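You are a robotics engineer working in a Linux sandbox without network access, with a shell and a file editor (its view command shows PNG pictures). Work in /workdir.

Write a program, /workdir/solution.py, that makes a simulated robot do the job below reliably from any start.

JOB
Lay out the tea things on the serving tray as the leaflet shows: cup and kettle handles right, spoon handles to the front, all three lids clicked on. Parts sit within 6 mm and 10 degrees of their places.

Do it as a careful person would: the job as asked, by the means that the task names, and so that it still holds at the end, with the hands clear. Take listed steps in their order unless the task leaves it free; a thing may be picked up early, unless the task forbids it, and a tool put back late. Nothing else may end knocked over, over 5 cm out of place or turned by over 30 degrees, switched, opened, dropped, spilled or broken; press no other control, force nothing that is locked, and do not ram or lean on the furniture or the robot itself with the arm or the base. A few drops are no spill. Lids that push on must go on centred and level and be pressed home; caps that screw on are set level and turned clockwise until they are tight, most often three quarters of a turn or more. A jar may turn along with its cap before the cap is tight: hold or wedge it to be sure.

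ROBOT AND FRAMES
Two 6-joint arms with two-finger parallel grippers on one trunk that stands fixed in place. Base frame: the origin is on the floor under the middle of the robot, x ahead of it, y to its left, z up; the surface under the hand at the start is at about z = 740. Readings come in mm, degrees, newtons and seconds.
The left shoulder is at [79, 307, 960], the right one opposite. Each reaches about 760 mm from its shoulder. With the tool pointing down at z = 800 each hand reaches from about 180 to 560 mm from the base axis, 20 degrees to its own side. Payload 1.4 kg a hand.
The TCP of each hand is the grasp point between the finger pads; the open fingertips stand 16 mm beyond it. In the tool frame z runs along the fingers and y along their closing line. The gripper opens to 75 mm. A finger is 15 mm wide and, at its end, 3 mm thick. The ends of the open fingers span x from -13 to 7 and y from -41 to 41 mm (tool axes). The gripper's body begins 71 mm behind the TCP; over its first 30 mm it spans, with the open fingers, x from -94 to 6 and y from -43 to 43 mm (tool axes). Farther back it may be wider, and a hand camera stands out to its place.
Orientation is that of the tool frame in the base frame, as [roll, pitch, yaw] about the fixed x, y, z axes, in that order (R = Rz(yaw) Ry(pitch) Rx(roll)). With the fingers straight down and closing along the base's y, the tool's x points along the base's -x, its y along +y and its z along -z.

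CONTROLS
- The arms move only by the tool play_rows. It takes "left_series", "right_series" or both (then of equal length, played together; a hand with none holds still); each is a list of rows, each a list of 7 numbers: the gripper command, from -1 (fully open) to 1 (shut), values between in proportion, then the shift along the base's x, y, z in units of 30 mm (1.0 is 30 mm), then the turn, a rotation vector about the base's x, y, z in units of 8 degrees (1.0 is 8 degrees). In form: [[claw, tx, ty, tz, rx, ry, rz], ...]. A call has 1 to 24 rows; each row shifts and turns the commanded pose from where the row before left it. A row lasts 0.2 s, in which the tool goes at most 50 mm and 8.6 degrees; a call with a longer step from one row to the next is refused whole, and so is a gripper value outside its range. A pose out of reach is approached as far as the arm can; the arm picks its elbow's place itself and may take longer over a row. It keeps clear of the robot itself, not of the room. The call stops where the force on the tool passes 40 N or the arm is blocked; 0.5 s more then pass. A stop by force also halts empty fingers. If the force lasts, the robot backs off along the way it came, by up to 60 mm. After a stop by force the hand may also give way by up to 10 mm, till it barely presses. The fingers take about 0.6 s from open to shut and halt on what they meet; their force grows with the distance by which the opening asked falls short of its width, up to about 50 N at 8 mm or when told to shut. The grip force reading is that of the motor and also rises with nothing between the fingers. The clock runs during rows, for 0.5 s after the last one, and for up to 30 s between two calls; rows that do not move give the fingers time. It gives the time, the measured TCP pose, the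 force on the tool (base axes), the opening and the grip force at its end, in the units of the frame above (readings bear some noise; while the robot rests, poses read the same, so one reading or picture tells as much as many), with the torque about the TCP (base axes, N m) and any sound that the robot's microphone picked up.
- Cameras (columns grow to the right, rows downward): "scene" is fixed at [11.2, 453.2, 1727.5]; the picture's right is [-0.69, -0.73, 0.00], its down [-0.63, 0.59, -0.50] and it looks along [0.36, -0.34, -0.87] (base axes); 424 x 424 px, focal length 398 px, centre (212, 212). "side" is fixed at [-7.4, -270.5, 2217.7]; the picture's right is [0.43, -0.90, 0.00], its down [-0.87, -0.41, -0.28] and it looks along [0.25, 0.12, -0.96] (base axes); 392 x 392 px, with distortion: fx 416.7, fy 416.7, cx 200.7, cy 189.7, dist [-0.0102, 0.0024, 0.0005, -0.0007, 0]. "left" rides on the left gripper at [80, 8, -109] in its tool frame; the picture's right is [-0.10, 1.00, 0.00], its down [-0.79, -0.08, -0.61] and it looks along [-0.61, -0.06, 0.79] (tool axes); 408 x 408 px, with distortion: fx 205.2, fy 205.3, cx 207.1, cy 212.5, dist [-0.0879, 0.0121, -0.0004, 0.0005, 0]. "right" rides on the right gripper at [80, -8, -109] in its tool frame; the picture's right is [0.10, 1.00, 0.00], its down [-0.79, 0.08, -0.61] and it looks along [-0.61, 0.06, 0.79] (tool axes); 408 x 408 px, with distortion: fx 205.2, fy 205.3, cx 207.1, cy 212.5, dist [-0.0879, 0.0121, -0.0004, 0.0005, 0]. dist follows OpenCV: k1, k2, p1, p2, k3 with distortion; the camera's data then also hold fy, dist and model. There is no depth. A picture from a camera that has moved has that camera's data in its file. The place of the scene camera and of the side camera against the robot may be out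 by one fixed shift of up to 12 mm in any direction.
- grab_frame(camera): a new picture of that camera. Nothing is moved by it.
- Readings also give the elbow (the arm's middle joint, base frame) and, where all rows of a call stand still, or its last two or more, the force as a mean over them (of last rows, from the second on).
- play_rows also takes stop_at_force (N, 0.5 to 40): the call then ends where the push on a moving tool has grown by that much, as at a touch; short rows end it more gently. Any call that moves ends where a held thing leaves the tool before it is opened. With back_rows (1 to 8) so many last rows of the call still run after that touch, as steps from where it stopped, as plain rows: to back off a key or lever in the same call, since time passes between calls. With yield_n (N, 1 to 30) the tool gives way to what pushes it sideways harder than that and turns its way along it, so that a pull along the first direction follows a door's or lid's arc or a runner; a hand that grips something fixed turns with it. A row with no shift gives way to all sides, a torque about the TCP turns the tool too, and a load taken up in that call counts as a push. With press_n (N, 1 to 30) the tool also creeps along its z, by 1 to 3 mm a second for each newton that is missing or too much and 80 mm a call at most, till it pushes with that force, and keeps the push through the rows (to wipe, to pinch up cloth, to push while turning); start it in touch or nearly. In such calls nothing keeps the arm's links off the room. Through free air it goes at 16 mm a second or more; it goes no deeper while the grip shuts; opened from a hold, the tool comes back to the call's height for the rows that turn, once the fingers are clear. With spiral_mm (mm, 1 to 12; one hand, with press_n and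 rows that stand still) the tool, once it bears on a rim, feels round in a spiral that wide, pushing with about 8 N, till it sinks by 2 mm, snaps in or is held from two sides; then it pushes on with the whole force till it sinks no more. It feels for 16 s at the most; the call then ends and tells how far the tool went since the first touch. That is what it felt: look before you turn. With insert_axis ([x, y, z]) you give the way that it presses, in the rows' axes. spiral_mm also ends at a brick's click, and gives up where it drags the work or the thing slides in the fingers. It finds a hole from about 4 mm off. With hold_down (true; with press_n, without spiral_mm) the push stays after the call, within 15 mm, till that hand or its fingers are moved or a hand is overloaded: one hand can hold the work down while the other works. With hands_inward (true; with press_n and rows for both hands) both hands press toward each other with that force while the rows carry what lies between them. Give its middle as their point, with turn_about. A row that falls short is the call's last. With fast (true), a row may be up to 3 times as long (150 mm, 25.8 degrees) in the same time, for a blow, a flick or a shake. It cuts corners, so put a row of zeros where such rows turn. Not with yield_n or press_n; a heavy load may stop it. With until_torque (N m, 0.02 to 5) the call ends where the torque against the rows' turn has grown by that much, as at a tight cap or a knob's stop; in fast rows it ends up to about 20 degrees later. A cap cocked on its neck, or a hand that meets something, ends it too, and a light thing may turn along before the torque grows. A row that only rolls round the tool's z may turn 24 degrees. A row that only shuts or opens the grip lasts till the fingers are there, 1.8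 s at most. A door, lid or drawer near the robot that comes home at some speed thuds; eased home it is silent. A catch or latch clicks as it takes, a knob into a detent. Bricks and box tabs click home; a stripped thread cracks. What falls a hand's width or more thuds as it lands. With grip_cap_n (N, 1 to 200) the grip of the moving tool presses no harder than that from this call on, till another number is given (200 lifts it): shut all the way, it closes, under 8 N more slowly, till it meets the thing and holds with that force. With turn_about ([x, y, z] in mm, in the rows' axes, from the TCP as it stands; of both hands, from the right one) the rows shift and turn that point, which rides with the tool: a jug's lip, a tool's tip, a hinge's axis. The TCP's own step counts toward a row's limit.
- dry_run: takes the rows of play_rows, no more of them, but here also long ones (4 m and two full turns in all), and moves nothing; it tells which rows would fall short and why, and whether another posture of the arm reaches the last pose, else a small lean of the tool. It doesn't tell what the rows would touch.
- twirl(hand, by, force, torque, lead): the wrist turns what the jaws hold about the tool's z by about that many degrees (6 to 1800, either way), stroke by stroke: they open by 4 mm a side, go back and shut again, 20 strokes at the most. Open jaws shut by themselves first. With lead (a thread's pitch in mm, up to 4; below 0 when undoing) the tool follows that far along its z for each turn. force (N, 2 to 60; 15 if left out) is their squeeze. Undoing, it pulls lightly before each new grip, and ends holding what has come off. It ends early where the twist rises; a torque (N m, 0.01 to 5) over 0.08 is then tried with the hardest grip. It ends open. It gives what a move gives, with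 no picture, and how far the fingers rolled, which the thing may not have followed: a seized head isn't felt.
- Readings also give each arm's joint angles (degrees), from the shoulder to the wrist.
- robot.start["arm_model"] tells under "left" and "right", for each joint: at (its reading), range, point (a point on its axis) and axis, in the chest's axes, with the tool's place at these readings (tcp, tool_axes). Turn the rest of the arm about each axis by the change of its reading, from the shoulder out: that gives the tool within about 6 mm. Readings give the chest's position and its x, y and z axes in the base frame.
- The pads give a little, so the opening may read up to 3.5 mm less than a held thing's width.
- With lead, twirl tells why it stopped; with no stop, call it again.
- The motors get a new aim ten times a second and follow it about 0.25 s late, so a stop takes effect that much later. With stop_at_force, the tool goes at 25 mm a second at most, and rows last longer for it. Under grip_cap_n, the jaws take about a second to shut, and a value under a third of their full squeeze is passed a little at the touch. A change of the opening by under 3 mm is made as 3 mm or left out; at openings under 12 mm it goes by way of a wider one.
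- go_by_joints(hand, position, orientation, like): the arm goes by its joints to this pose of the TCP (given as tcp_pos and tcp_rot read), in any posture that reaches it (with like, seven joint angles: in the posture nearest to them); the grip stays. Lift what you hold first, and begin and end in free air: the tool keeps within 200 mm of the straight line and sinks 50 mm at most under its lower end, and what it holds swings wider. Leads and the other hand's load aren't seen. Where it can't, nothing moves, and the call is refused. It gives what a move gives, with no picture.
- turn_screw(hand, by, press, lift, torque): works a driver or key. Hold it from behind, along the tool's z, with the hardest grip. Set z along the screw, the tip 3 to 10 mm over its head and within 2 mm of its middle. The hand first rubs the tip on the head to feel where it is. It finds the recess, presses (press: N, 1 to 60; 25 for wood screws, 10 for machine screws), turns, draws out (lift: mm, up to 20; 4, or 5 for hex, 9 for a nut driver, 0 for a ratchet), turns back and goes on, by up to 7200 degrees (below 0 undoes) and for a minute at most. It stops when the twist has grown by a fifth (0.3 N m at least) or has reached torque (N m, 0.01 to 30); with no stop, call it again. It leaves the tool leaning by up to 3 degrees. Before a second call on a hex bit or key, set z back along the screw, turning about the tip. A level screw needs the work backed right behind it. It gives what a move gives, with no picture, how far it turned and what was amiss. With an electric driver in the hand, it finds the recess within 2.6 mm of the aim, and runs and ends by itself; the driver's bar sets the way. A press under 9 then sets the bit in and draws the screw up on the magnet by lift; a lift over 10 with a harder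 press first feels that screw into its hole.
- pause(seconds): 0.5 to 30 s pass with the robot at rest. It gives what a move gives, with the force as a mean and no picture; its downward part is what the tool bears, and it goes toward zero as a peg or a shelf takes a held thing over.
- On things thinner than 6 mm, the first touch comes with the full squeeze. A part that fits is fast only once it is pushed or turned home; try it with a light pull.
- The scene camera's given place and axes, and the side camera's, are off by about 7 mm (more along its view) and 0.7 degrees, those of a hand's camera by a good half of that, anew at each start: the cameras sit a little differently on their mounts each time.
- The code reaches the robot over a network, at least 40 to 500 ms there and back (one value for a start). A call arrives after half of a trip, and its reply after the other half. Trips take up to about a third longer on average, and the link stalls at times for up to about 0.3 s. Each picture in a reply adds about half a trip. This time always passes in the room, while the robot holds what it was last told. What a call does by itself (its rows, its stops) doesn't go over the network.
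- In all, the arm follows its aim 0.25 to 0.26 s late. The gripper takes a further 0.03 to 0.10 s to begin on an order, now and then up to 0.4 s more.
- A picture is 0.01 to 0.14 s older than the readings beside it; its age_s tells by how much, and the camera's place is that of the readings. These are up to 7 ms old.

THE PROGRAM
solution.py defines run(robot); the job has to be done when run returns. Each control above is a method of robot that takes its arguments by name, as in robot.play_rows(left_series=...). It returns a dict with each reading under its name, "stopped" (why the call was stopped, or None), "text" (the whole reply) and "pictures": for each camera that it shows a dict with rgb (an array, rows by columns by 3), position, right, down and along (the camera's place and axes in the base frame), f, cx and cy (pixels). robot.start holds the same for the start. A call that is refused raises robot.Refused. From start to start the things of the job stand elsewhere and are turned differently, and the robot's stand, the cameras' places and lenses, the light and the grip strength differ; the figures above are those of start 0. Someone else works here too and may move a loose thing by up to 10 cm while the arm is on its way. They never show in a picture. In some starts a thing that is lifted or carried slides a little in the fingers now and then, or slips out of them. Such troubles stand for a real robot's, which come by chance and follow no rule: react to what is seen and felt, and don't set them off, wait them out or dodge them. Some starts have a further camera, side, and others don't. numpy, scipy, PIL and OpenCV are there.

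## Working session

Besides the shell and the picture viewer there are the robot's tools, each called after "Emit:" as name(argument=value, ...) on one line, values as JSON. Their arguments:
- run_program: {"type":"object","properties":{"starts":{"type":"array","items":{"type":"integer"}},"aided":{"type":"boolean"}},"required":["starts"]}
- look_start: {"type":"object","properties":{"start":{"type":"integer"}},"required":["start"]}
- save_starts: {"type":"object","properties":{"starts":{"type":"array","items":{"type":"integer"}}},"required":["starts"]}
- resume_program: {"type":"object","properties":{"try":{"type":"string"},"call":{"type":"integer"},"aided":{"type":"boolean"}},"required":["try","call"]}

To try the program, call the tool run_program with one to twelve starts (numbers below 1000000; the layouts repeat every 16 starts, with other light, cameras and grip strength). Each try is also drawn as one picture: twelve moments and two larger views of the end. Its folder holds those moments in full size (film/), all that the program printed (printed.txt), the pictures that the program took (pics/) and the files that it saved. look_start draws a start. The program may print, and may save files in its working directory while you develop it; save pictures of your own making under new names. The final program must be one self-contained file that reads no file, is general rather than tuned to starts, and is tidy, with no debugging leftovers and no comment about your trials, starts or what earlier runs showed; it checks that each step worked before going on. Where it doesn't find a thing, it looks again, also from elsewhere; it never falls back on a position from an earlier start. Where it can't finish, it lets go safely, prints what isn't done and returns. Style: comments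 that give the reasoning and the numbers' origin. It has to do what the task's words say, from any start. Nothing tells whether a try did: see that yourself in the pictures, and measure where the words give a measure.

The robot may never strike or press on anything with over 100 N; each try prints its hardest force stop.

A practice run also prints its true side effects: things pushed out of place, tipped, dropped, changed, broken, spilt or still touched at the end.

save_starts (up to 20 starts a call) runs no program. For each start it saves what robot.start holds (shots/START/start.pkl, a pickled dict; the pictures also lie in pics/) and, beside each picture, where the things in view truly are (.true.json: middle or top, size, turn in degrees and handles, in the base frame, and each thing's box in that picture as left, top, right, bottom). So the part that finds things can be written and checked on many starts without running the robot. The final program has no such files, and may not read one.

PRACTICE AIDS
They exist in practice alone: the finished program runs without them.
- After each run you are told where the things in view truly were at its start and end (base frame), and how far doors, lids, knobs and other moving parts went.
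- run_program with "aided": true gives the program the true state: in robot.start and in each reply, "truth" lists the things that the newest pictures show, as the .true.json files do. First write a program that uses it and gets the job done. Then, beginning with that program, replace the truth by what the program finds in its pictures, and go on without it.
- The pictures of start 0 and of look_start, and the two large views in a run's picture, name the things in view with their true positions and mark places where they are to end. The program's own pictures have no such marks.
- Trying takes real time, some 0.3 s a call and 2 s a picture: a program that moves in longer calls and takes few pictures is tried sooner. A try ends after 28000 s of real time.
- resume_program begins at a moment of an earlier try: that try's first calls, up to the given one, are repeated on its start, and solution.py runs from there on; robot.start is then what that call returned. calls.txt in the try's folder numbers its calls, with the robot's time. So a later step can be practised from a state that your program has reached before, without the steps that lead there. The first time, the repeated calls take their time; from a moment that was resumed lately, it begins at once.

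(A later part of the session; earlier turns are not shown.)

```bash
cd /workdir && cat src/p8_job.py
```

```text
# ----------------------------------------------------------------------------------------------
# The job
# ----------------------------------------------------------------------------------------------


# The leaflet's steps 2 to 6, in its order. For each place: what goes there, what that rests on, the
# height of its foot on that, and the height of the edge that it has to be lowered past.
PLAN = {
    "stand": ("stand", "tray", TRAY_FLOOR, RIB_TOP),
    "tea": ("tea tub", "tray", TRAY_FLOOR, RIB_TOP),
    "sugar": ("sugar tub", "tray", TRAY_FLOOR, RIB_TOP),
    "kettle": ("kettle", "tray", TRAY_FLOOR, RIB_TOP),
    "sugar pack": ("sugar pack", "sugar", 2.5, 40),
    "tea pack": ("tea pack", "tea", 2.5, 40),
    "napkins": ("napkin pack", "stand", 6.6, 56),
    "sugar lid": ("sugar lid", "sugar", 32.5, 40),
    "tea lid": ("tea lid", "tea", 32.5, 40),
    "kettle lid": ("kettle lid", "kettle", 125, 132),
    "right saucer": ("saucer", "tray", TRAY_FLOOR, RIB_TOP),
    "left saucer": ("saucer", "tray", TRAY_FLOOR, RIB_TOP),
    "coaster": ("coaster", "tray", TRAY_FLOOR, RIB_TOP),
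    "sweet": ("sweet", "tray", TRAY_FLOOR, RIB_TOP),
    "left spoon": ("spoon", "tray", TRAY_FLOOR, RIB_TOP),
    "right spoon": ("spoon", "tray", TRAY_FLOOR, RIB_TOP),
    "glass": ("glass", "coaster", 3, 13),
    "left cup": ("cup", "left saucer", 5, 9),
    "right cup": ("cup", "right saucer", 5, 9),
}
# The plainest things first: each that is found rules out a spot for the rest.
SEARCH_ORDER = ("basket", "kettle", "napkin pack", "glass", "saucer", "cup", "coaster", "kettle lid",
                "tea lid", "sugar lid", "tea pack", "sugar pack", "tea tub", "sugar tub", "stand",
                "sweet", "spoon")
# Where each arm looks round, from the tray's middle.
ROUNDS = {"left": [(230, 40), (230, 200), (150, 380), (40, 460), (-30, 380)],
          "right": [(-90, -520), (-90, -340), (60, -330), (60, -520), (220, -550), (350, -500),
                    (370, -320), (220, -350), (230, -150), (230, 0)]}
HOVER = 45.0             # the hand looks from this far above a grasp
# How far poses may be off, along and about x, y and z: that of a thing that was seen before, of one
# that has just been set down, of one in the jaws (in their axes), and that of the arm itself.
STANDING = np.array([4, 4, 1.0, 0.3, 0.3, 5])
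SET_DOWN = np.array([3, 3, 1.0, 1.5, 1.5, 4])
DRIFT = np.array([2, 2, 1.0, 0.15, 0.15, 0.3])


class Lost(Exception):
    """A step can't be done."""


def lowered(kind, aim, planned, held):
    """The hand's pose, turned as planned, at which the held thing touches down for the pose aim.

    A leaning thing lands on the low side of its foot, and then falls flat about that point."""
    pose = planned @ held
    low = np.r_[-kind.foot * unit(pose[2, :2]) * min(tilt_of(pose) / 8, 1), 0]
    return shift(*aim[:3, 3] + upright(pose)[:3, :3] @ low - apply(pose, low)) @ planned


class Move:
    """One carry: an arm, its grasp in the thing's frame, and the aims that the thing may be taken
    to, each with what speaks against the rest of the way from there (the first is the goal)."""

    def __init__(self, arm, kind, grasp, side, aims):
        self.arm, self.aims = arm, aims
        self.open, self.shut = kind.opens[grasp, side], kind.shuts[grasp, side]
        self.width, self.opening = kind.widths[grasp], kind.openings[grasp]


class Job:
    def __init__(self, robot):
        self.robot = robot
        self.arms = {hand: Arm(robot, hand) for hand in HANDS}
        self.kinds = make_kinds()
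        # Only where to look first: the tray lies before the robot, its front toward it.
        self.tray = Thing(self.kinds["tray"], stood(335, 50, TABLE, -90))
        self.things = []
        self.surveyed = False
        self.out = None          # the arm that is away from its rest

    def terrain(self, *without):
        def unknown(x, y):
            local = apply(inv(self.tray.pose), np.stack([x, y, x], -1))
            return (abs(local[..., :2]) > (230, 165)).any(-1) | (self.tray not in self.things)
        return Terrain([t for t in self.things if t not in without], None if self.surveyed else unknown)

    def travel(self, arm, goal, terrain, gap=OPEN, carried=None, rest=3):
        if self.out not in (arm, None):
            self.park(self.out, terrain)
        self.out = arm
        arm.sync()
        legs = route(arm, terrain, goal, max(gap, arm.gap), carried)
        if carried is None:
            arm.follow(*legs, speed=75, rest=rest, claw=1 - 2 * gap / OPEN)
        else:
            arm.follow(*legs, speed=40, rest=rest)

    def park(self, arm, terrain):
        side = np.sign(BASE[arm.hand][1])
        self.out = None
        self.travel(arm, shift(300, side * 440, 1010) @ tool(side * 30, 18), terrain, rest=0)
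        self.out = None

    # -- getting to know the arms and the table

    def calibrate(self):
        """Let each camera see the tray's outlines from postures as unlike as possible."""
        sightings = []
        self.park(self.arms["left"], self.terrain())
        for arm in self.arms.values():
            tried = []
            while sum(s[0] is arm for s in sightings) < 12 and len(tried) < 20:
                terrain, known = self.terrain(), any(s[0] is arm for s in sightings)
                aside = (70 * np.cos(2.4 * len(tried)), 40 * np.sin(2.4 * len(tried)), 0)
                poses, q, steep = viewpoints(arm, terrain, apply(self.tray.pose, aside),
                                             (200, 260, 330) if known else (330,))
                if known:
                    choice = norm((q[:, None] - tried) * (2, 2, 1.5, 1, 1.3, 0.6)).min(1).argmax()
                else:
                    choice = (steep - abs(q[:, 5]) / 500).argmax()
                tried.append(q[choice])
                self.travel(arm, poses[choice], terrain)
                view = arm.look()
                seen = camera_from_tray(view, self.tray.pose, *(
                    (30, 6) if known else (60, 9) if sightings else (160, 24)))
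                if seen is None:
                    continue
                if not sightings:
                    T = view.pose @ inv(seen[0])
                    self.tray.pose = stood(*T[:2, 3], TABLE, yaw_of(T))
                    self.things.append(self.tray)
                sightings.append((arm, view.state, *seen))
                self.tray.pose, _ = calibrate(sightings, self.tray.pose)

    def look_round(self, arm, targets, distances):
        """A picture of each target, from as steeply above as the arm can."""
        terrain, views = self.terrain(), []
        for target in targets:
            poses, q, steep = viewpoints(arm, terrain, np.array([*target, TABLE]), distances)
            if len(q):
                self.travel(arm, poses[(steep - norm(q - arm.q) / 1200).argmax()], terrain)
                views.append(arm.look())
        return views

    def ground(self, xy):
        """The height of what a thing would stand on there."""
        for thing in self.things:
            if thing.kind.name in ("tray", "basket") and thing.covers(np.array([*xy, TABLE])):
                return TABLE + (TRAY_FLOOR if thing is self.tray else 4)
        return TABLE

    def find_leaflet(self, views):
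        """It stands square to the table, some 300 mm behind the tray's middle."""
        kind, (x, y) = self.kinds["leaflet"], self.tray.pose[:2, 3]
        near = best_views(views, np.array([x + 340, y, TABLE + 60]))
        fits = [fit([(kind.shape, stood(x + dx, y + dy, TABLE, -90))], near, [], (20, 20, 1, 0.2, 0.2, 2),
                    window=window((18, 3), (21, 3), None, None, None, (3, 1.5)))
                for dx in (285, 320) for dy in range(-90, 151, 30)]
        self.things.append(Thing(kind, max(fits, key=lambda entry: entry[1])[0]))

    def find_missing(self, views):
        for name in SEARCH_ORDER:
            kind = self.kinds[name]
            missing = kind.count - sum(thing.kind is kind for thing in self.things)
            if missing:
                taken = [thing for thing in self.things if thing.kind.name != "basket"]
                found = find(kind, views, (500, 0), (360, 700), self.ground, self.things, taken)
                self.things += [thing for score, thing in found[:missing] if score > 0.17]

    def survey(self):
        views = []
        for hand in ("left", "right"):
            views += self.look_round(self.arms[hand], self.tray.pose[:2, 3] + ROUNDS[hand],
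                                     (300, 350, 400, 460))
        self.find_leaflet(views)
        self.find_missing(views)
        self.surveyed = True

    # -- planning

    def at(self, place):
        return self.tray if place == "tray" else next(t for t in self.things if t.place == place)

    def goal(self, place):
        """The pose that the leaflet gives the thing of this place."""
        name, host, foot, _ = PLAN[place]
        if host == "tray":
            return self.tray.pose @ shift(*{**RINGS, **FRAMES}[place][:2], foot)
        T = self.at(host).pose @ shift(z=foot)
        return stood(*T[:3, 3], yaw_of(self.tray.pose)) if name == "cup" else T

    def stagings(self, kind, terrain):
        """Poses, well spread, in which a thing can stand for a while on bare table or tray."""
        right = min(t.pose[1, 3] for t in self.things)
        spots = np.array(list(itertools.product(range(230, 620, 12), np.arange(
            right + 20, self.tray.pose[1, 3] + 200, 12))))
        ground = np.array([self.ground(xy) for xy in spots])
        points, poses = kind.shape.surface(12), []
        for yaw in np.arange(0, kind.period or 1, 30) + yaw_of(self.tray.pose):
            placed = np.c_[spots, ground][:, None] + apply(turn(2, yaw), points)
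            near = terrain.near[terrain.cells(placed)]
            # The foot needs 5 mm of flat ground around it; more room is the better.
            clear = (near < np.maximum(ground[:, None] + 1, placed[..., 2] - 4)[..., None]).all(1)
            room = clear.sum(1) * clear[:, 2]
            while room.max() > 0:
                k = room.argmax()
                poses.append(stood(*spots[k], ground[k], yaw))
                room[norm(spots - spots[k]) < (110 if kind.period else 60)] = 0
        return poses

    def choose(self, thing, goal):
        """The first carry of the easiest way to the goal: directly, or with rests for a new grasp."""
        kind, terrain, arms = thing.kind, self.terrain(thing), list(self.arms.values())
        plain = ~kind.skew

        def costs(pose, grasps, gaps, some):
            table = np.full((2, *grasps.shape[:2]), np.inf)
            table[:, some] = [rate(arm, terrain, pose @ grasps[some], gaps[some, None], kind.entry)
                              for arm in arms]
            return table + kind.costs[:, None] / 2

        def as_skew(table):
            # A skew grasp ends like the plain one that it is listed after.
            return table[:, np.maximum.accumulate(np.arange(len(plain)) * plain)]

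        start = costs(thing.pose, kind.opens, kind.openings, np.ones_like(plain))
        start = np.where(kind.skew[:, None], start + kind.costs[:, None] / 2, start)
        aims, onward = [shift(z=kind.drop) @ goal], np.zeros(1)
        ends = [as_skew(costs(aims[0], kind.shuts, kind.loose, plain))]
        if (start.min(2) + ends[0].min(2))[:, plain].min() > 6:
            aims += self.stagings(kind, terrain)
            ends += [as_skew(costs(pose, kind.opens, kind.openings, plain)) for pose in aims[1:]]
            least = np.array([table.min(2).ravel() for table in ends])
            hops = np.array([(row + least).min(1) for row in least]) + 3
            onward = hops[:, 0]
            onward[0] = 0
            onward = np.minimum(onward, (hops + onward).min(1))
        total = start.min(2) + np.array(ends).min(3) + onward[:, None, None]
        if not np.isfinite(total.min()):
            return np.inf, None
        _, hand, grasp = np.unravel_index(total.argmin(), total.shape)
        return total.min(), Move(arms[hand], kind, grasp, start[hand, grasp].argmin(),
                                 list(zip(aims, onward)))

    def destination(self, thing, move):
        """The aim, turned as suits the arm, for the thing as it is now held; and if it is the goal."""
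        kind, terrain = thing.kind, self.terrain(thing)
        poses = np.array([pose for pose, _ in move.aims])[:, None] @ kind.turns
        gaps = np.where(np.arange(len(poses)), move.opening, loosened(move.width))
        cost = rate(move.arm, terrain, poses @ move.shut, gaps[:, None], kind.entry, slack=2.0)
        cost += np.array([onward for _, onward in move.aims])[:, None]
        k, spin = np.unravel_index(cost.argmin(), cost.shape)
        move.release = gaps[k] if np.isfinite(cost.min()) else move.opening
        return (poses[k, spin], k == 0) if np.isfinite(cost.min()) else (thing.pose, False)

    # -- keeping track

    def others(self, *without):
        return [thing.body for thing in self.things if thing not in without]

    def on_tray(self):
        return [self.tray] + [thing for thing in self.things if thing.place]

    def drift(self, view, near, *without):
        """Where this view has the tray and what is on it, against where they are known to be.

        That is what is left of the arm's errors in this posture, close to the pose near."""
        scene = [thing for thing in self.on_tray() if thing not in without
                 and (thing is self.tray or norm(thing.pose[:2, 3] - near[:2, 3]) < 130)]
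        pose, score, count = fit([thing.body for thing in scene], [view], self.others(*scene), DRIFT,
                                 shift(*near[:3, 3]), window((4.5, 1.5), (4.5, 1.5), *[None] * 4))
        return pose @ inv(self.tray.pose) if score > 0.2 and count > 20 else np.eye(4)

    def spot(self, thing, views, spread=None, reach=6.0):
        """The thing's pose as the views show it, near where it should be; None if it isn't there."""
        kind, others = thing.kind, self.others(thing)
        pose, score, count = fit([thing.body], views, others, UPRIGHT if spread is None else spread,
                                 window=around(kind, reach))
        return pose if score * (1 + likeness(kind.shape, pose, views, others)) / 2 > 0.17 else None

    def look_for(self, thing, last):
        """Find a thing that isn't where it was: near the point last, and then farther off."""
        self.things.remove(thing)
        thing.place, views = None, []
        for radius, count in ((70, 3), (170, 5), (300, 7)):
            for angle in np.arange(count) * 2 * np.pi / count:
                target = last[:2] + radius * np.array([np.cos(angle), np.sin(angle)])
                views += self.look_round(self.arms["left" if target[1] > 60 else "right"], [target],
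                                         (280, 340, 400, 460))
            taken = [t for t in self.things if t.kind.name not in ("basket", "tray")]
            found = find(thing.kind, views, last[:2], (radius + 70,) * 2, self.ground, self.things, taken)
            if found and found[0][0] > 0.2:
                thing.pose = found[0][1].pose
                self.things.append(thing)
                return
        raise Lost(f"the {thing.kind.name} is nowhere to be seen")

    # -- handling

    def reach_for(self, arm, pose, rise, point, entry=0.0):
        """Go down to the pose, settling on the way where nothing is touched yet: rise above it.

        The point of the tool is what has to go in exactly."""
        before = shift(z=rise) @ pose @ shift(z=-entry)
        arm.follow(line(arm, arm.pose, shift(z=7) @ before), speed=20, rest=1)
        arm.follow(line(arm, shift(z=7) @ before, before), speed=7, rest=1)
        arm.settle(before, 0.9, point)
        arm.follow(line(arm, before, pose, 6), speed=7, rest=1, touch=True)

    def back_off(self, arm, entry=0.0):
        start = arm.pose
        out = shift(z=0.15 * entry) @ start @ shift(z=-entry)
        legs = [line(arm, start, out, 6)] if entry else []
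        arm.follow(*legs, line(arm, out, shift(z=HOVER) @ out), speed=14, rest=3)

    def in_hand(self, thing, view, held, reach):
        """The held thing's pose in the tool frame, from a guess that is off by reach at most: along
        and about the level line in the pads, the closing line and the third axis, about upright."""
        across = view.tcp[:3, 1]
        level = unit(np.cross(across, (0, 0, 1)))
        frame = view.tcp @ shift(-3, 0, 8)
        frame[:3, :3] = np.c_[level, across, np.cross(level, across)]
        thing.pose, score, _ = fit(
            [(thing.kind.shape, view.tcp @ held)], [view], self.others(thing), np.multiply(reach, 0.6),
            frame, window(*zip(reach, (1.5, 1.5, 1.5, 3, 3, 3))))
        return inv(view.tcp) @ thing.pose, score

    def take(self, thing, move):
        """Gives whether the thing is in the hand."""
        arm, kind = move.arm, thing.kind
        self.travel(arm, shift(z=HOVER) @ thing.pose @ move.open @ shift(z=-kind.entry),
                    self.terrain(), move.opening)
        pose = self.spot(thing, [arm.look()], STANDING)
        if pose is None:
            self.look_for(thing, thing.middle)
            return False
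        thing.pose, thing.place = pose, None
        grasp = pose @ move.open
        tips = apply(grasp, hand_solids(move.opening)[0][0])[:, 2].min()
        self.reach_for(arm, grasp, 4 if kind.entry else pose[2, 3] + kind.shape.high[2] + 3 - tips,
                       (0, 0, 12), kind.entry)
        arm.settle(grasp, 1.6, height=1.0, tries=3, touch=True)
        held = inv(arm.pose) @ pose
        arm.grip(0, 6, grip_cap_n=kind.squeeze)
        if not max(move.width - 5, 1) < arm.gap < move.width * 1.5 + 10:
            arm.grip(move.opening)
            self.back_off(arm, kind.entry)
            return False
        arm.load = kind.weight
        self.back_off(arm)
        if kind.entry:
            move.held, move.score = self.in_hand(thing, arm.look(), hanging(inv(held)), (4.5, 1.5, 4.5, 6, 9, 6))
            return True
        # The jaws have centred the thing, and have turned it some way into line with them.
        middle, skew = apply(move.shut, (-3, 0, 8)), wrap(yaw_of(move.open) - yaw_of(move.shut))
        held = shift(y=-apply(held, middle)[1]) @ held @ about(middle, turn(2, skew / 2))
        move.held, move.score = self.in_hand(thing, arm.look(), held, (3, 1.5, 3, 3, 6, 3 + abs(skew) / 2))
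        move.shut, move.width = inv(move.held), max(move.width, arm.gap)
        return True

    def put(self, thing, move, aim):
        """Carry the held thing to the pose aim, and see where it has come to stand."""
        arm, kind = move.arm, thing.kind
        self.travel(arm, shift(z=move.rise + 22) @ lowered(kind, aim, aim @ move.shut, move.held),
                    self.terrain(thing), arm.gap, apply(move.held, kind.bulk))
        view = arm.look()
        held, score = self.in_hand(thing, view, move.held, (4.5, 1, 7.5, 1.5, 12, 1.5))
        aim = self.drift(view, aim, thing) @ aim
        planned = aim @ move.shut
        if not kind.entry:
            # Turn the hand so that the thing stands straight, however it has slid.
            lean = between(planned @ held, aim)[3:] * (1, 1, bool(kind.period))
            planned = nudge([0, 0, 0, *lean]) @ planned
        pose = lowered(kind, aim, planned, held)
        self.reach_for(arm, shift(z=-move.press) @ pose, move.rise + move.press + 2.5, held[:3, 3])
        if (arm.pose @ held)[2, 3] > (pose @ held)[2, 3] + 2:
            arm.settle(pose, 1.6, held[:3, 3], 1.0, 2, touch=True)
        arm.load = 0.0
        self.let_go(move, kind, aim)
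        view = arm.look()
        thing.pose = aim
        pose = self.spot(thing, [view], SET_DOWN)
        if pose is None:
            self.look_for(thing, thing.middle)
        else:
            thing.pose = pose
            thing.pose = inv(self.drift(view, aim, thing)) @ pose

    def let_go(self, move, kind, aim):
        arm = move.arm
        if kind.entry:
            # The saucer's far side is down already; its near side rides down on the lower finger.
            arm.follow(line(arm, arm.pose, aim @ move.shut, 4), speed=4,
                       claw=1 - 2 * move.release / OPEN, touch=True)
        else:
            arm.grip(move.release)
        self.back_off(arm, kind.entry)

    def lay(self, place):
        """Bring a thing to the place, carry by carry, until a picture shows that it sits there."""
        name, host, foot, mouth = PLAN[place]
        for _ in range(8):
            goal = self.goal(place)
            options = [(*self.choose(thing, goal), thing) for thing in self.things
                       if thing.kind.name == name and not thing.place]
            _, move, thing = min(options, key=lambda option: option[0], default=(0, None, None))
            if move is None:
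                raise Lost(f"no way to bring the {name}")
            if not self.take(thing, move):
                continue
            aim, final = self.destination(thing, move)
            move.rise = max(mouth - foot - thing.kind.drop, 0) if final else 3
            move.press = 0 if final and thing.kind.drop else 0.7
            self.put(thing, move, aim)
            if final:
                thing.place = place
                return
```

```bash
cd /workdir && cat dev.py mkdev.py lib.py show.py t41.py t42.py; cat mk.sh
```

```text
# ======================= development wrapper =======================
import pickle,time,base64,traceback,zlib
RESUME=None
PLACES=None
class Spy:
    def __init__(s,robot,n=0): s.r=robot;s.n=n;s.start=robot.start;s.Refused=robot.Refused;s.t=0;s.truth={}
    def __getattr__(s,name):
        f=getattr(s.r,name)
        def g(**k):
            s.n+=1;r=f(**k);s.t=r.get('t',s.t)
            for t in r.get('truth') or []: s.truth.setdefault(t['name'],{});s.last=r['truth']
            snd={a:b for a,b in r.items() if 'sound' in a or 'hear' in a}
            if r.get('stopped') or snd: L(f'   !! {name} stopped={r.get("stopped")} {snd}')
            return r
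        return g
_log=open('log.txt','w');SPY=None;VIEWS=[]
def L(*a): print(f'[{SPY.n} {SPY.t:.0f}s]',*a,file=_log,flush=True)
def R(v,d=1): return np.round(np.asarray(v,float),d).tolist()
def describe(G):
    z=G[:3,2];return f"tilt {np.degrees(np.arccos(-z[2]))*(1 if G[2,0]<=0 else -1):.0f} at {np.round(G[:3,3]).astype(int).tolist()}"
_look=Arm.look
def look(arm):
    v=_look(arm);v.i=len(VIEWS)
    VIEWS.append(dict(tag='run',h=arm.hand,rgb=v.rgb.astype(np.uint8),pose=v.pose,tcp=v.tcp,state=v.state,gap=v.gap,n=SPY.n,truth=getattr(SPY,'last',None),fits=[],pic=dict(f=v.focal[0],fy=v.focal[1],cx=v.centre[0]+.5,cy=v.centre[1]+.5,dist=v.dist)));return v
Arm.look=look
_fit=fit;QUIET=[True]
def fit(bodies,views,others,spread,frame=None,window=None):
    r=_fit(bodies,views,others,spread,frame,window)
    if not QUIET[0]:
        nm=lambda sh:next(k for k,v in JOB.kinds.items() if v.shape is sh)
        F=bodies[0][1] if frame is None else frame
        d=between(np.eye(4),inv(F)@r[0]@inv(bodies[0][1])@F)
        L(f'   fit v{[v.i for v in views]} {nm(bodies[0][0])} d={R(d)} s={r[1]:.2f} n={r[2]:.0f}')
        for v in views: VIEWS[v.i]['fits'].append(dict(bodies=[(nm(a),b) for a,b in bodies],others=[(nm(a),b) for a,b in others],spread=spread,frame=frame,pose=r[0],score=r[1]))
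    return r
_find=find
def find(kind,*a):
    q=QUIET[0];QUIET[0]=True;r=_find(kind,*a);QUIET[0]=q
    if not q: L('   find',kind.name,[(round(s,2),R(t.pose[:2,3],0)) for s,t in r[:3]])
    return r
_settle=Arm.settle
def settle(arm,T,*a,**k):
    n=SPY.n;b=between(arm.pose,T);r=_settle(arm,T,*a,**k);L(f'   settle {R(b[:3])} -> {R(between(arm.pose,T))} in {SPY.n-n}');return r
Arm.settle=settle
_grip=Arm.grip
def grip(arm,o,*a,**k):
    b=arm.pose;_grip(arm,o,*a,**k);L(f'   grip {o:.0f} gap {arm.gap:.1f} F {arm.reply[arm.hand+"_grip_force"]:.0f} moved {R(between(b,arm.pose)[:3])}')
Arm.grip=grip
TN={'kettle':'kettle','glass':'glass','napkin pack':'napkin pack','coaster':'coaster','stand':'napkin stand','saucer':'saucer','cup':'cup','spoon':'spoon','tea tub':'tea tub','sugar tub':'sugar tub','tea pack':'bag pack','sugar pack':'sachet','tray':'tray'}
def truly(job,place):
    T=getattr(SPY,'last',None);name=PLAN[place][0]
    if not T or name not in TN: return ''
    for t in T:
        if 'tray' in t['name']: job._tt=stood(*t['centre'][:2],TABLE,t['yaw'])
    if not hasattr(job,'_tt'): return ''
    p=place
    while PLAN[p][1]!='tray': p=PLAN[p][1]
    G=job._tt@shift(*{**RINGS,**FRAMES}[p][:2]);o=[]
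    for t in T:
        if TN[name] in t['name']:
            P=stood(*t['centre'][:2],t['foot_top_z'][0],t['yaw'])@shift({'kettle':-22.5,'cup':-13.3}.get(name,0));D=inv(G)@P
            o.append((norm(D[:2,3]),f"TRUE {R(D[:2,3])} yaw {wrap(yaw_of(D),job.kinds[name].period or 1):.1f} z {R(np.array(t['foot_top_z'])-TABLE)} tilt {t.get('tilt',0)}"))
    return min(o)[1] if o else ''
class Dev(Job):
    def take(s,thing,move,*a):
        L(f'  take {thing.kind.name} at {R(thing.pose[:3,3],0)} {move.arm.hand} {describe(thing.pose@move.open)} open {move.opening:.0f} skew {abs(move.open-move.shut).max()>0}');return Job.take(s,thing,move,*a)
    def put(s,thing,move,aim,*a):
        L(f'  put {R(aim[:3,3],0)} {describe(aim@move.shut)}');r=Job.put(s,thing,move,aim,*a)
        L(f'   stands {R(between(np.eye(4),inv(aim)@thing.pose))}');return r
    def reach_for(s,arm,pose,*a,**k):
        Job.reach_for(s,arm,pose,*a,**k);L(f'   reached, left {R(between(arm.pose,pose))} F {R(arm.force,0)}')
    def look_for(s,thing,*a):
        L('  LOOK FOR',thing.kind.name);return Job.look_for(s,thing,*a)
    def lay(s,place):
        s.checkpoint(place);L(f'{place.upper()} cpu {time.process_time():.0f}')
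        try: return Job.lay(s,place)
        finally: L(f' = {place}',truly(s,place))
    def survey(s):
        QUIET[0]=True;Job.survey(s);QUIET[0]=False;L('survey',len(s.things))
    def checkpoint(s,tag):
        st=dict(n=SPY.n,things=[(t.kind.name,t.pose,t.place) for t in s.things],out=s.out and s.out.hand,
            arms={h:{k:({a:b for a,b in v.items() if a not in('pictures','text','truth')} if k=='reply' else v) for k,v in vars(a).items() if k not in('robot','frictions')}|dict(fr=[vars(f) for f in a.frictions]) for h,a in s.arms.items()})
        CHECK.setdefault(tag,pickle.dumps(st));pickle.dump(CHECK,open('check.pkl','wb'))
CHECK={}
def dev_job(robot):
    global SPY,JOB
    SPY=Spy(robot)
    if RESUME:
        st=pickle.loads(zlib.decompress(base64.b64decode(RESUME)));SPY.n=st['n']
        SPY.start={**st['arms']['left']['reply'],**st['arms']['right']['reply']}
    JOB=job=Dev(SPY)
    for t in robot.start.get('truth') or []:
        if 'tray' in t['name']: job._tt=stood(*t['centre'][:2],TABLE,t['yaw'])
    if RESUME:
        job.things=[]
        for a,P,pl in st['things']: job.things.append(Thing(job.kinds[a],P));job.things[-1].place=pl
        job.tray=job.things[0];job.surveyed=True;job.out=job.arms.get(st['out']);QUIET[0]=False
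        for h in HANDS:
            for f,v in zip(job.arms[h].frictions,st['arms'][h].pop('fr')): vars(f).update(v)
            vars(job.arms[h]).update(st['arms'][h])
    return job
def dev_end(job):
    pickle.dump(dict(log=VIEWS,errors={h:job.arms[h].errors for h in HANDS},tray=job.tray.pose),open('log.pkl','wb'))
    print('cpu',round(time.process_time()))
def run(robot):
    job=dev_job(robot)
    try:
        if not RESUME: job.calibrate();job.survey()
        for place in PLACES or PLAN:
            if not any(t.place==place for t in job.things):
                try: job.lay(place)
                except (Blocked,Lost) as e:
                    L('FAILED',place,repr(e));print('FAILED',place,repr(e))
                    if isinstance(e,Blocked): break
        job.checkpoint('end')
    except Exception: L(traceback.format_exc());print('crash')
    finally: dev_end(job)
"""mkdev.py [run:place] [places=a,b] [extra.py]"""
import sys,glob,pickle,base64,zlib,ast
s=''.join(open(f).read() for f in sorted(glob.glob('/workdir/src/p[1-8]_*.py')));d=open('/workdir/dev.py').read()
for a in sys.argv[1:]:
    if a.startswith('places='): d=d.replace('PLACES=None','PLACES='+repr(a[7:].split(',')))
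    elif a.endswith('.py'): d+=open(a).read()
    else:
        r,p=a.split(':');b=pickle.load(open(f'/workdir/runs/{r}/check.pkl','rb'))[p]
        d=d.replace('RESUME=None','RESUME='+repr(base64.b64encode(zlib.compress(b))));print('resume',r,'call',pickle.loads(b)['n'])
ast.parse(s+d);open('/workdir/solution.py','w').write(s+d)
import pickle,sys,numpy as np,cv2
def load(run):
    return pickle.load(open(f'/workdir/runs/{run}/log.pkl','rb'))
def sheet(ims,path,cols=4,s=1.0,labels=None):
    ims=[cv2.resize(np.ascontiguousarray(np.clip(i,0,255).astype(np.uint8)[...,::-1]),None,fx=s,fy=s,interpolation=cv2.INTER_CUBIC if s>1 else cv2.INTER_AREA) for i in ims]
    h=max(i.shape[0] for i in ims);w=max(i.shape[1] for i in ims)
    rows=-(-len(ims)//cols);out=np.zeros((rows*h,cols*w,3),np.uint8)
    for k,i in enumerate(ims):
        if labels is not None: cv2.putText(i,str(labels[k]),(3,14),0,.5,(0,0,255),1)
        out[k//cols*h:k//cols*h+i.shape[0],k%cols*w:k%cols*w+i.shape[1]]=i
    cv2.imwrite(path,out)
import glob
for _f in sorted(glob.glob('/workdir/src/p[1-8]_*.py')): exec(compile(open(_f).read(),_f,'exec'))
def views(d,tags=('tour',)):
    out=[]
    for i,l in enumerate(d['log']):
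        if l['tag'] in tags:
            v=View(dict(l['pic'],rgb=l['rgb']),l['pose'],l['gap']);v.i=i;v.hand=l['h'];v.state=l['state'];a=Arm.__new__(Arm);a.hand=l['h'];a.errors=d['errors'][l['h']];v.pose=a.true_from(v.state)@a.mount();v.tcp=a.true_from(v.state);v.mask_hand(v.tcp);out.append(v)
    return out
def virt(v,c,half=60,n=400,up=(0,0,1)):
    """virtual pinhole aimed at c"""
    c=np.asarray(c,float);z=unit(c-v.eye);x=unit(np.cross(z,up));y=np.cross(z,x)
    P=np.eye(4);P[:3,:3]=np.c_[x,y,z];P[:3,3]=v.eye
    f=n/2/half*norm(c-v.eye)
    u,w=np.meshgrid(np.arange(n)-n/2+.5,np.arange(n)-n/2+.5)
    pts=v.eye+(u[...,None]*x+w[...,None]*y)/f*200+z*200
    uv=v.project(pts).astype(np.float32)
    im=cv2.remap(v.rgb,uv,None,cv2.INTER_CUBIC)
    return View(dict(rgb=im,f=f,cx=n/2,cy=n/2),P)
def draw(v,im,pts,col=(255,0,0),closed=False):
    uv=v.project(np.asarray(pts,float));cv2.polylines(im,[np.round(uv*16).astype(np.int32)],closed,col,1,cv2.LINE_AA,4)
def dots(v,im,pts,col=(255,0,0),r=1):
    for p in v.project(np.asarray(pts,float)).reshape(-1,2): cv2.circle(im,tuple(np.round(p*16).astype(int).tolist()),int(r*16),col,-1,cv2.LINE_AA,4)
def best(V,c,n=4,maxd=330):
    c=np.asarray(c,float);o=[]
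    for v in V:
        uv=v.project(c);d=norm(c-v.eye)
        if 70<uv[0]<340 and 50<uv[1]<165 and d<maxd and (c-v.eye)@v.pose[:3,2]>0: o.append((d,v))
    return [v for d,v in sorted(o,key=lambda t:t[0])[:n]]
def bright(im,g=None):
    g=g or 235/np.percentile(im,99)
    return np.ascontiguousarray((np.clip(im*g/255,0,1)**.8*255).astype(np.uint8))
def truth(d,name,key='truth'):
    return [t for t in d[key] if name in t['name']]

def overlay(v,shape,pose,others=(),half=None,n=300,g=1.3):
    c=apply(pose,shape.middle);w=virt(v,c,half or shape.radius*1.1,n);im=bright(w.rgb,g)
    i,p,nn,st=outline(shape,pose,v,list(others));dots(w,im,p,(255,0,0),.7);return im

class Fake:
    """kinematic stand-in for the robot"""
    class Refused(Exception): pass
    def __init__(s,n=0):
        s.start=pickle.load(open(f'/workdir/shots/{n}/start.pkl','rb'));s.r=dict(s.start);s.r['stopped']=None;s.r['t']=0
        s.T={h:Arm(s,h).reading for h in HANDS}
    def _set(s,h,T):
        s.T[h]=T;q=inverse(h,T);s.r[h+'_joint angles']=np.insert(q*SENSE[h]+STRAIGHT,2,0);s.r[h+'_tcp_pos']=T[:3,3];s.r[h+'_tcp_rot']=Rotation.from_matrix(T[:3,:3]).as_euler('xyz',True);return dict(s.r)
    def go_by_joints(s,hand,position,orientation):
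        T=shift(*position);T[:3,:3]=Rotation.from_euler('xyz',orientation,True).as_matrix();return s._set(hand,T)
    def play_rows(s,fast=False,**k):
        h='left' if 'left_series' in k else 'right';T=s.T[h].copy()
        for r in k[h+'_series']:
            r=np.array(r);assert norm(r[1:4])*30<=(150 if fast else 50) and norm(r[4:])*8<=(25.8 if fast else 8.6)
            T[:3,3]+=r[1:4]*30;T[:3,:3]=nudge([0,0,0,*r[4:]*8])[:3,:3]@T[:3,:3];s.r['t']+=.2
        s.r['t']+=.8
        return s._set(h,T)
    def grab_frame(s,camera):
        p=dict(s.start['pictures'][camera]);C=s.T[camera]@mount_of(camera);p.update(position=C[:3,3],right=C[:3,0],down=C[:3,1],along=C[:3,2]);return dict(pictures={camera:p})

import json,time
def survey_data(n):
    r=glob.glob(f'/workdir/runs/01[012]_start{n}')[0].split('/')[-1];d=load(r);return d,views(d,('survey',))
NAMES={'kettle':'kettle','glass':'glass','napkin pack':'napkin pack','coaster':'coaster','stand':'napkin stand','saucer':'saucer','cup':'cup','spoon':'spoon','tea tub':'tea tub','sugar tub':'sugar tub','tea pack':'bag pack','sugar pack':'sachet','tray':'tray'}
def true_poses(T):
    out={}
    for k,s in NAMES.items():
        for t in T:
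            if s in t['name']:
                P=stood(t['centre'][0],t['centre'][1],t['foot_top_z'][0],t['yaw'])
                if k=='kettle': P=P@shift(-22.5)
                if k=='cup': P=P@shift(-13.3)
                out.setdefault(k,[]).append(P)
    return out
def offline_job(n):
    d,V=survey_data(n);job=Job(Fake(n))
    for h in HANDS: job.arms[h].errors=d['errors'][h]
    job.tray.pose=d['tray'];job.things=[job.tray]
    return job,d,V
def describe(G):
    z=G[:3,2];return f"tilt {np.degrees(np.arccos(-z[2]))*(1 if G[2,0]<=0 else -1):.0f} at {np.round(G[:3,3]).astype(int).tolist()}"
def why(job,thing,pose,grasps,gaps,top=3):
    ter=job.terrain(thing);k=thing.kind;out=[]
    for arm in job.arms.values():
        P=(pose@grasps).reshape(-1,4,4);g=np.broadcast_to(gaps[:,None],grasps.shape[:2]).ravel()
        q=arm.solve(P);ab=arm.solve(shift(z=45)@P@shift(z=-k.entry));ok=within_reach(q)&(leeway(ab)>2)
        s=f'{arm.hand[0]}: reach {within_reach(q).sum()}/{ok.sum()}/{len(P)}'
        if ok.any():
            I=np.flatnonzero(ok);T=P[I];pts=apply(T,HAND_POINTS)+HAND_SIDES[:,None]*(T[:,:3,1]*g[I,None]/2)[:,None]
            sl=ter.clearance(pts)-HAND_NEEDS;r=ter.room(arm,q[I],g[I])[0]
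            for i in np.argsort(-r)[:top]:
                j=sl[i].argmin();s+=f'\n    f{I[i]//grasps.shape[1]} {describe(T[i])} room {r[i]:.1f} hand {sl[i,j]:.1f} pt {np.round(HAND_POINTS[j]).astype(int).tolist()} w {np.round(pts[i,j]).astype(int).tolist()} q {np.round(q[I[i]]).astype(int).tolist()}'
        else:
            i=leeway(q).argmax();s+=f' best q {np.round(q[i]).tolist()} {describe(P[i])}'
        out.append(s)
    return '\n  '.join(out)
def job_at(n,upto):
    job,d,V=offline_job(n);job.things=[Thing(job.kinds[a],P) for a,P in pickle.load(open(f'v/things{n}.pkl','rb'))];job.tray=job.things[0];job.surveyed=True
    for place,(name,host,foot,mouth) in PLAN.items():
        c=[t for t in job.things if t.kind.name==name and not t.place]
        if place==upto: return job,c,job.goal(place)
        c[0].pose=job.goal(place);c[0].place=place
"""show.py run view[:fit][:half] ... -> v/a.png ; fit index default 0; 'r' = raw picture"""
from lib import *
K=make_kinds();d=load(sys.argv[1]);ims=[];lab=[]
def view_of(d,i):
    l=d['log'][i];v=View(dict(l['pic'],rgb=l['rgb']),l['pose'],l['gap']);v.tcp=l['tcp'];v.mask_hand(v.tcp);return v
for a in sys.argv[2:]:
    p=a.split(':');i=int(p[0]);v=view_of(d,i);l=d['log'][i]
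    if len(p)>1 and p[1]=='r' or not l['fits']: ims.append(bright(v.rgb));lab.append(a);continue
    f=l['fits'][int(p[1]) if len(p)>1 and p[1] else 0];sh=K[f['bodies'][0][0]].shape
    w=virt(v,apply(f['pose'],sh.middle),float(p[2]) if len(p)>2 else sh.radius*1.15,408,up=-v.pose[:3,1]);im=bright(w.rgb)
    _,pts,_,_=outline(sh,f['pose'],v,[(K[n].shape,P) for n,P in f['others']]);dots(w,im,pts,(255,0,0),.8);ims.append(im);lab.append(f"{a} {f['score']:.2f}")
sheet(ims,'v/a.png',min(len(ims),3 if len(ims)!=4 and len(ims)<7 else 4),1,lab)
from lib import *
def plan(n,show):
    job,d,V=offline_job(n);job.things=[Thing(job.kinds[a],P) for a,P in pickle.load(open(f'v/things{n}.pkl','rb'))];job.tray=job.things[0];job.surveyed=True
    t0=time.time();out=[]
    for place,(name,host,foot,mouth) in PLAN.items():
        c=[t for t in job.things if t.kind.name==name and not t.place]
        if not c: out.append(f'{place} MISSING!!');continue
        try: goal=job.goal(place)
        except StopIteration: continue
        cost,m,th=min([(*job.choose(t,goal),t) for t in c],key=lambda o:o[0])
        o=place.replace('left ','L').replace('right ','R').replace('sugar','s').replace('tea','t').replace('kettle','k')
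        if m is None: o+=' NONE!!'
        else:
            o+=f' {cost:.0f}'
            for hop in range(4):
                if m is None: o+=' LOST!!';break
                z=m.open[:3,2];o+=f"{m.arm.hand[0]}{np.degrees(np.arccos(-z[2]))*(1 if m.open[2,0]<=0 else -1):.0f}"+('s' if abs(m.open-m.shut).max()>0 else '')
                aim,final=job.destination(th,m)
                if final: break
                th.pose=aim;o+=f'>{np.round(aim[:2,3]).astype(int).tolist()}'.replace(' ','');_,m=job.choose(th,goal)
        th.pose=goal;th.place=place
        if '!!' in o or any(s in place for s in show): out.append(o)
    print(n,'|'.join(out),f'{time.time()-t0:.0f}s')
for n in sys.argv[2:]: plan(int(n),sys.argv[1].split(','))
from lib import *
for a in sys.argv[1:]:
    n,place=a.split(':');job,c,goal=job_at(int(n),place);th=c[0];k=th.kind
    print(a,np.round(th.pose[:2,3]),round(float(yaw_of(th.pose))),'\n PICK',why(job,th,th.pose,k.opens,k.openings,2),'\n PUT',why(job,th,goal,k.shuts,k.widths+RELEASE,2))
#!/bin/bash
cd /workdir; cat src/p[1-8]_*.py $1 > solution.py; python3 -c "import ast;ast.parse(open('solution.py').read())"
```

View /workdir/start0/pics/000_scene.png

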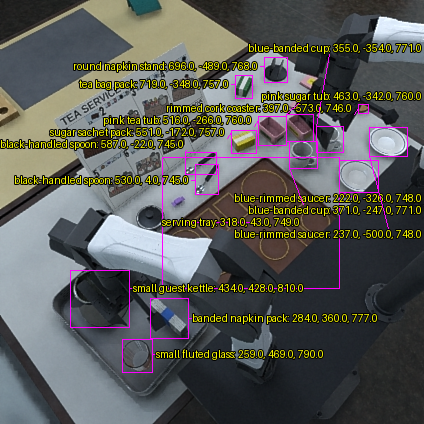

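```bash
cd /workdir && ls runs/017_start14 runs/017_start14/film | head -40 && python3 show.py 017_start14 81 82 83 84 85 86 && grep -n -A28 "RIGHT SAUCER" runs/017_start14/log.txt | cut -c1-170
```

```text
runs/017_start14:
calls.txt
check.pkl
film
film.png
log.pkl
log.txt
pics
printed.txt
solution.py

runs/017_start14/film:
00_0s.png
01_31s.png
02_61s.png
03_95s.png
04_130s.png
05_166s.png
06_232s.png
07_290s.png
08_369s.png
09_462s.png
10_575s.png
11_689s.png
129:[246 454s] RIGHT SAUCER cpu 36
130-[246 454s]   take saucer at [190.0, -311.0, 740.0] left tilt 50 at [233, -273, 762] open 18 skew False
131-[248 462s]    fit v[67] saucer d=[-1.5, 1.9, -0.5, -0.1, 0.1, -0.7] s=0.56 n=240
132-[255 471s]    settle [0.2, 2.5, -4.9] -> [0.1, 0.4, -1.2, 0.4, 0.2, -0.4] in 5
133-[256 473s]    reached, left [-5.2, -1.3, -3.3, 0.7, 0.1, -0.4] F [-2.0, 7.0, 2.0]
134-[259 476s]    settle [-5.2, -1.3, -3.3] -> [-4.0, -1.1, -0.6, -0.3, 1.0, -1.1] in 3
135-[260 479s]    grip 0 gap 0.0 F 41 moved [-0.8, -1.7, 2.0]
136-[261 480s]    grip 18 gap 18.0 F 0 moved [0.0, 0.0, -0.1]
137-[262 483s]   take saucer at [189.0, -309.0, 740.0] left tilt 50 at [232, -271, 761] open 18 skew False
138-[264 489s]    fit v[68] saucer d=[-4.6, 1.5, 0.1, -0.0, 0.0, 0.4] s=0.08 n=249
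139-[264 489s]   LOOK FOR saucer
140-[271 504s]    find saucer [(np.float64(0.2), [168.0, -290.0]), (np.float64(0.09), [263.0, -240.0])]
141-[279 517s]    find saucer [(np.float64(0.2), [168.0, -290.0]), (np.float64(0.08), [211.0, -126.0]), (np.float64(0.07), [266.0, -241.0])]
142-[289 537s]    find saucer [(np.float64(0.2), [168.0, -290.0]), (np.float64(0.08), [257.0, -241.0]), (np.float64(0.05), [-62.0, -673.0])]
143-[289 537s]  = right saucer TRUE [300.0, -61.2] yaw 0.0 z [0.0, 16.0] tilt 0
144-[289 537s] FAILED right saucer Lost('the saucer is nowhere to be seen')
145-[289 537s] LEFT SAUCER cpu 44
146-[289 537s]   take saucer at [202.0, -467.0, 741.0] right tilt 54 at [176, -518, 762] open 18 skew False
147-[291 543s]    fit v[81] saucer d=[-1.3, 0.3, -0.1, -0.2, 0.0, 0.1] s=0.71 n=240
148-[295 549s]    settle [0.8, -0.2, -1.9] -> [0.5, 0.3, 0.0, 0.2, -0.1, -0.1] in 2
149-[296 551s]    reached, left [2.6, 0.4, -1.1, 0.3, -0.0, -0.2] F [-0.0, 0.0, 2.0]
150-[297 552s]    settle [2.6, 0.4, -1.1] -> [0.5, -0.4, -0.2, 0.5, -0.0, -0.4] in 1
151-[298 555s]    grip 0 gap 3.2 F 54 moved [7.8, 11.3, 16.9]
152-[300 557s]    fit v[82] saucer d=[-1.1, 1.4, 3.3, -2.4, 3.4, 0.1] s=0.35 n=160
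153-[300 557s]   put [215.0, 176.0, 746.0] tilt 54 at [259, 140, 768]
154-[303 567s]    fit v[83] saucer d=[0.8, -0.0, 0.2, -0.1, 3.7, -0.1] s=0.13 n=60
155-[303 567s]    fit v[83] tray d=[-1.7, -2.1, -1.5, 0.0, 0.0, 0.0] s=0.51 n=144
156-[311 578s]    settle [-10.2, 2.4, 11.1] -> [-4.8, -1.5, -2.4, -1.0, 1.0, -0.2] in 6
157-[312 580s]    reached, left [-6.4, -1.3, -3.2, 0.4, 0.7, 1.7] F [3.0, -2.0, 6.0]
```

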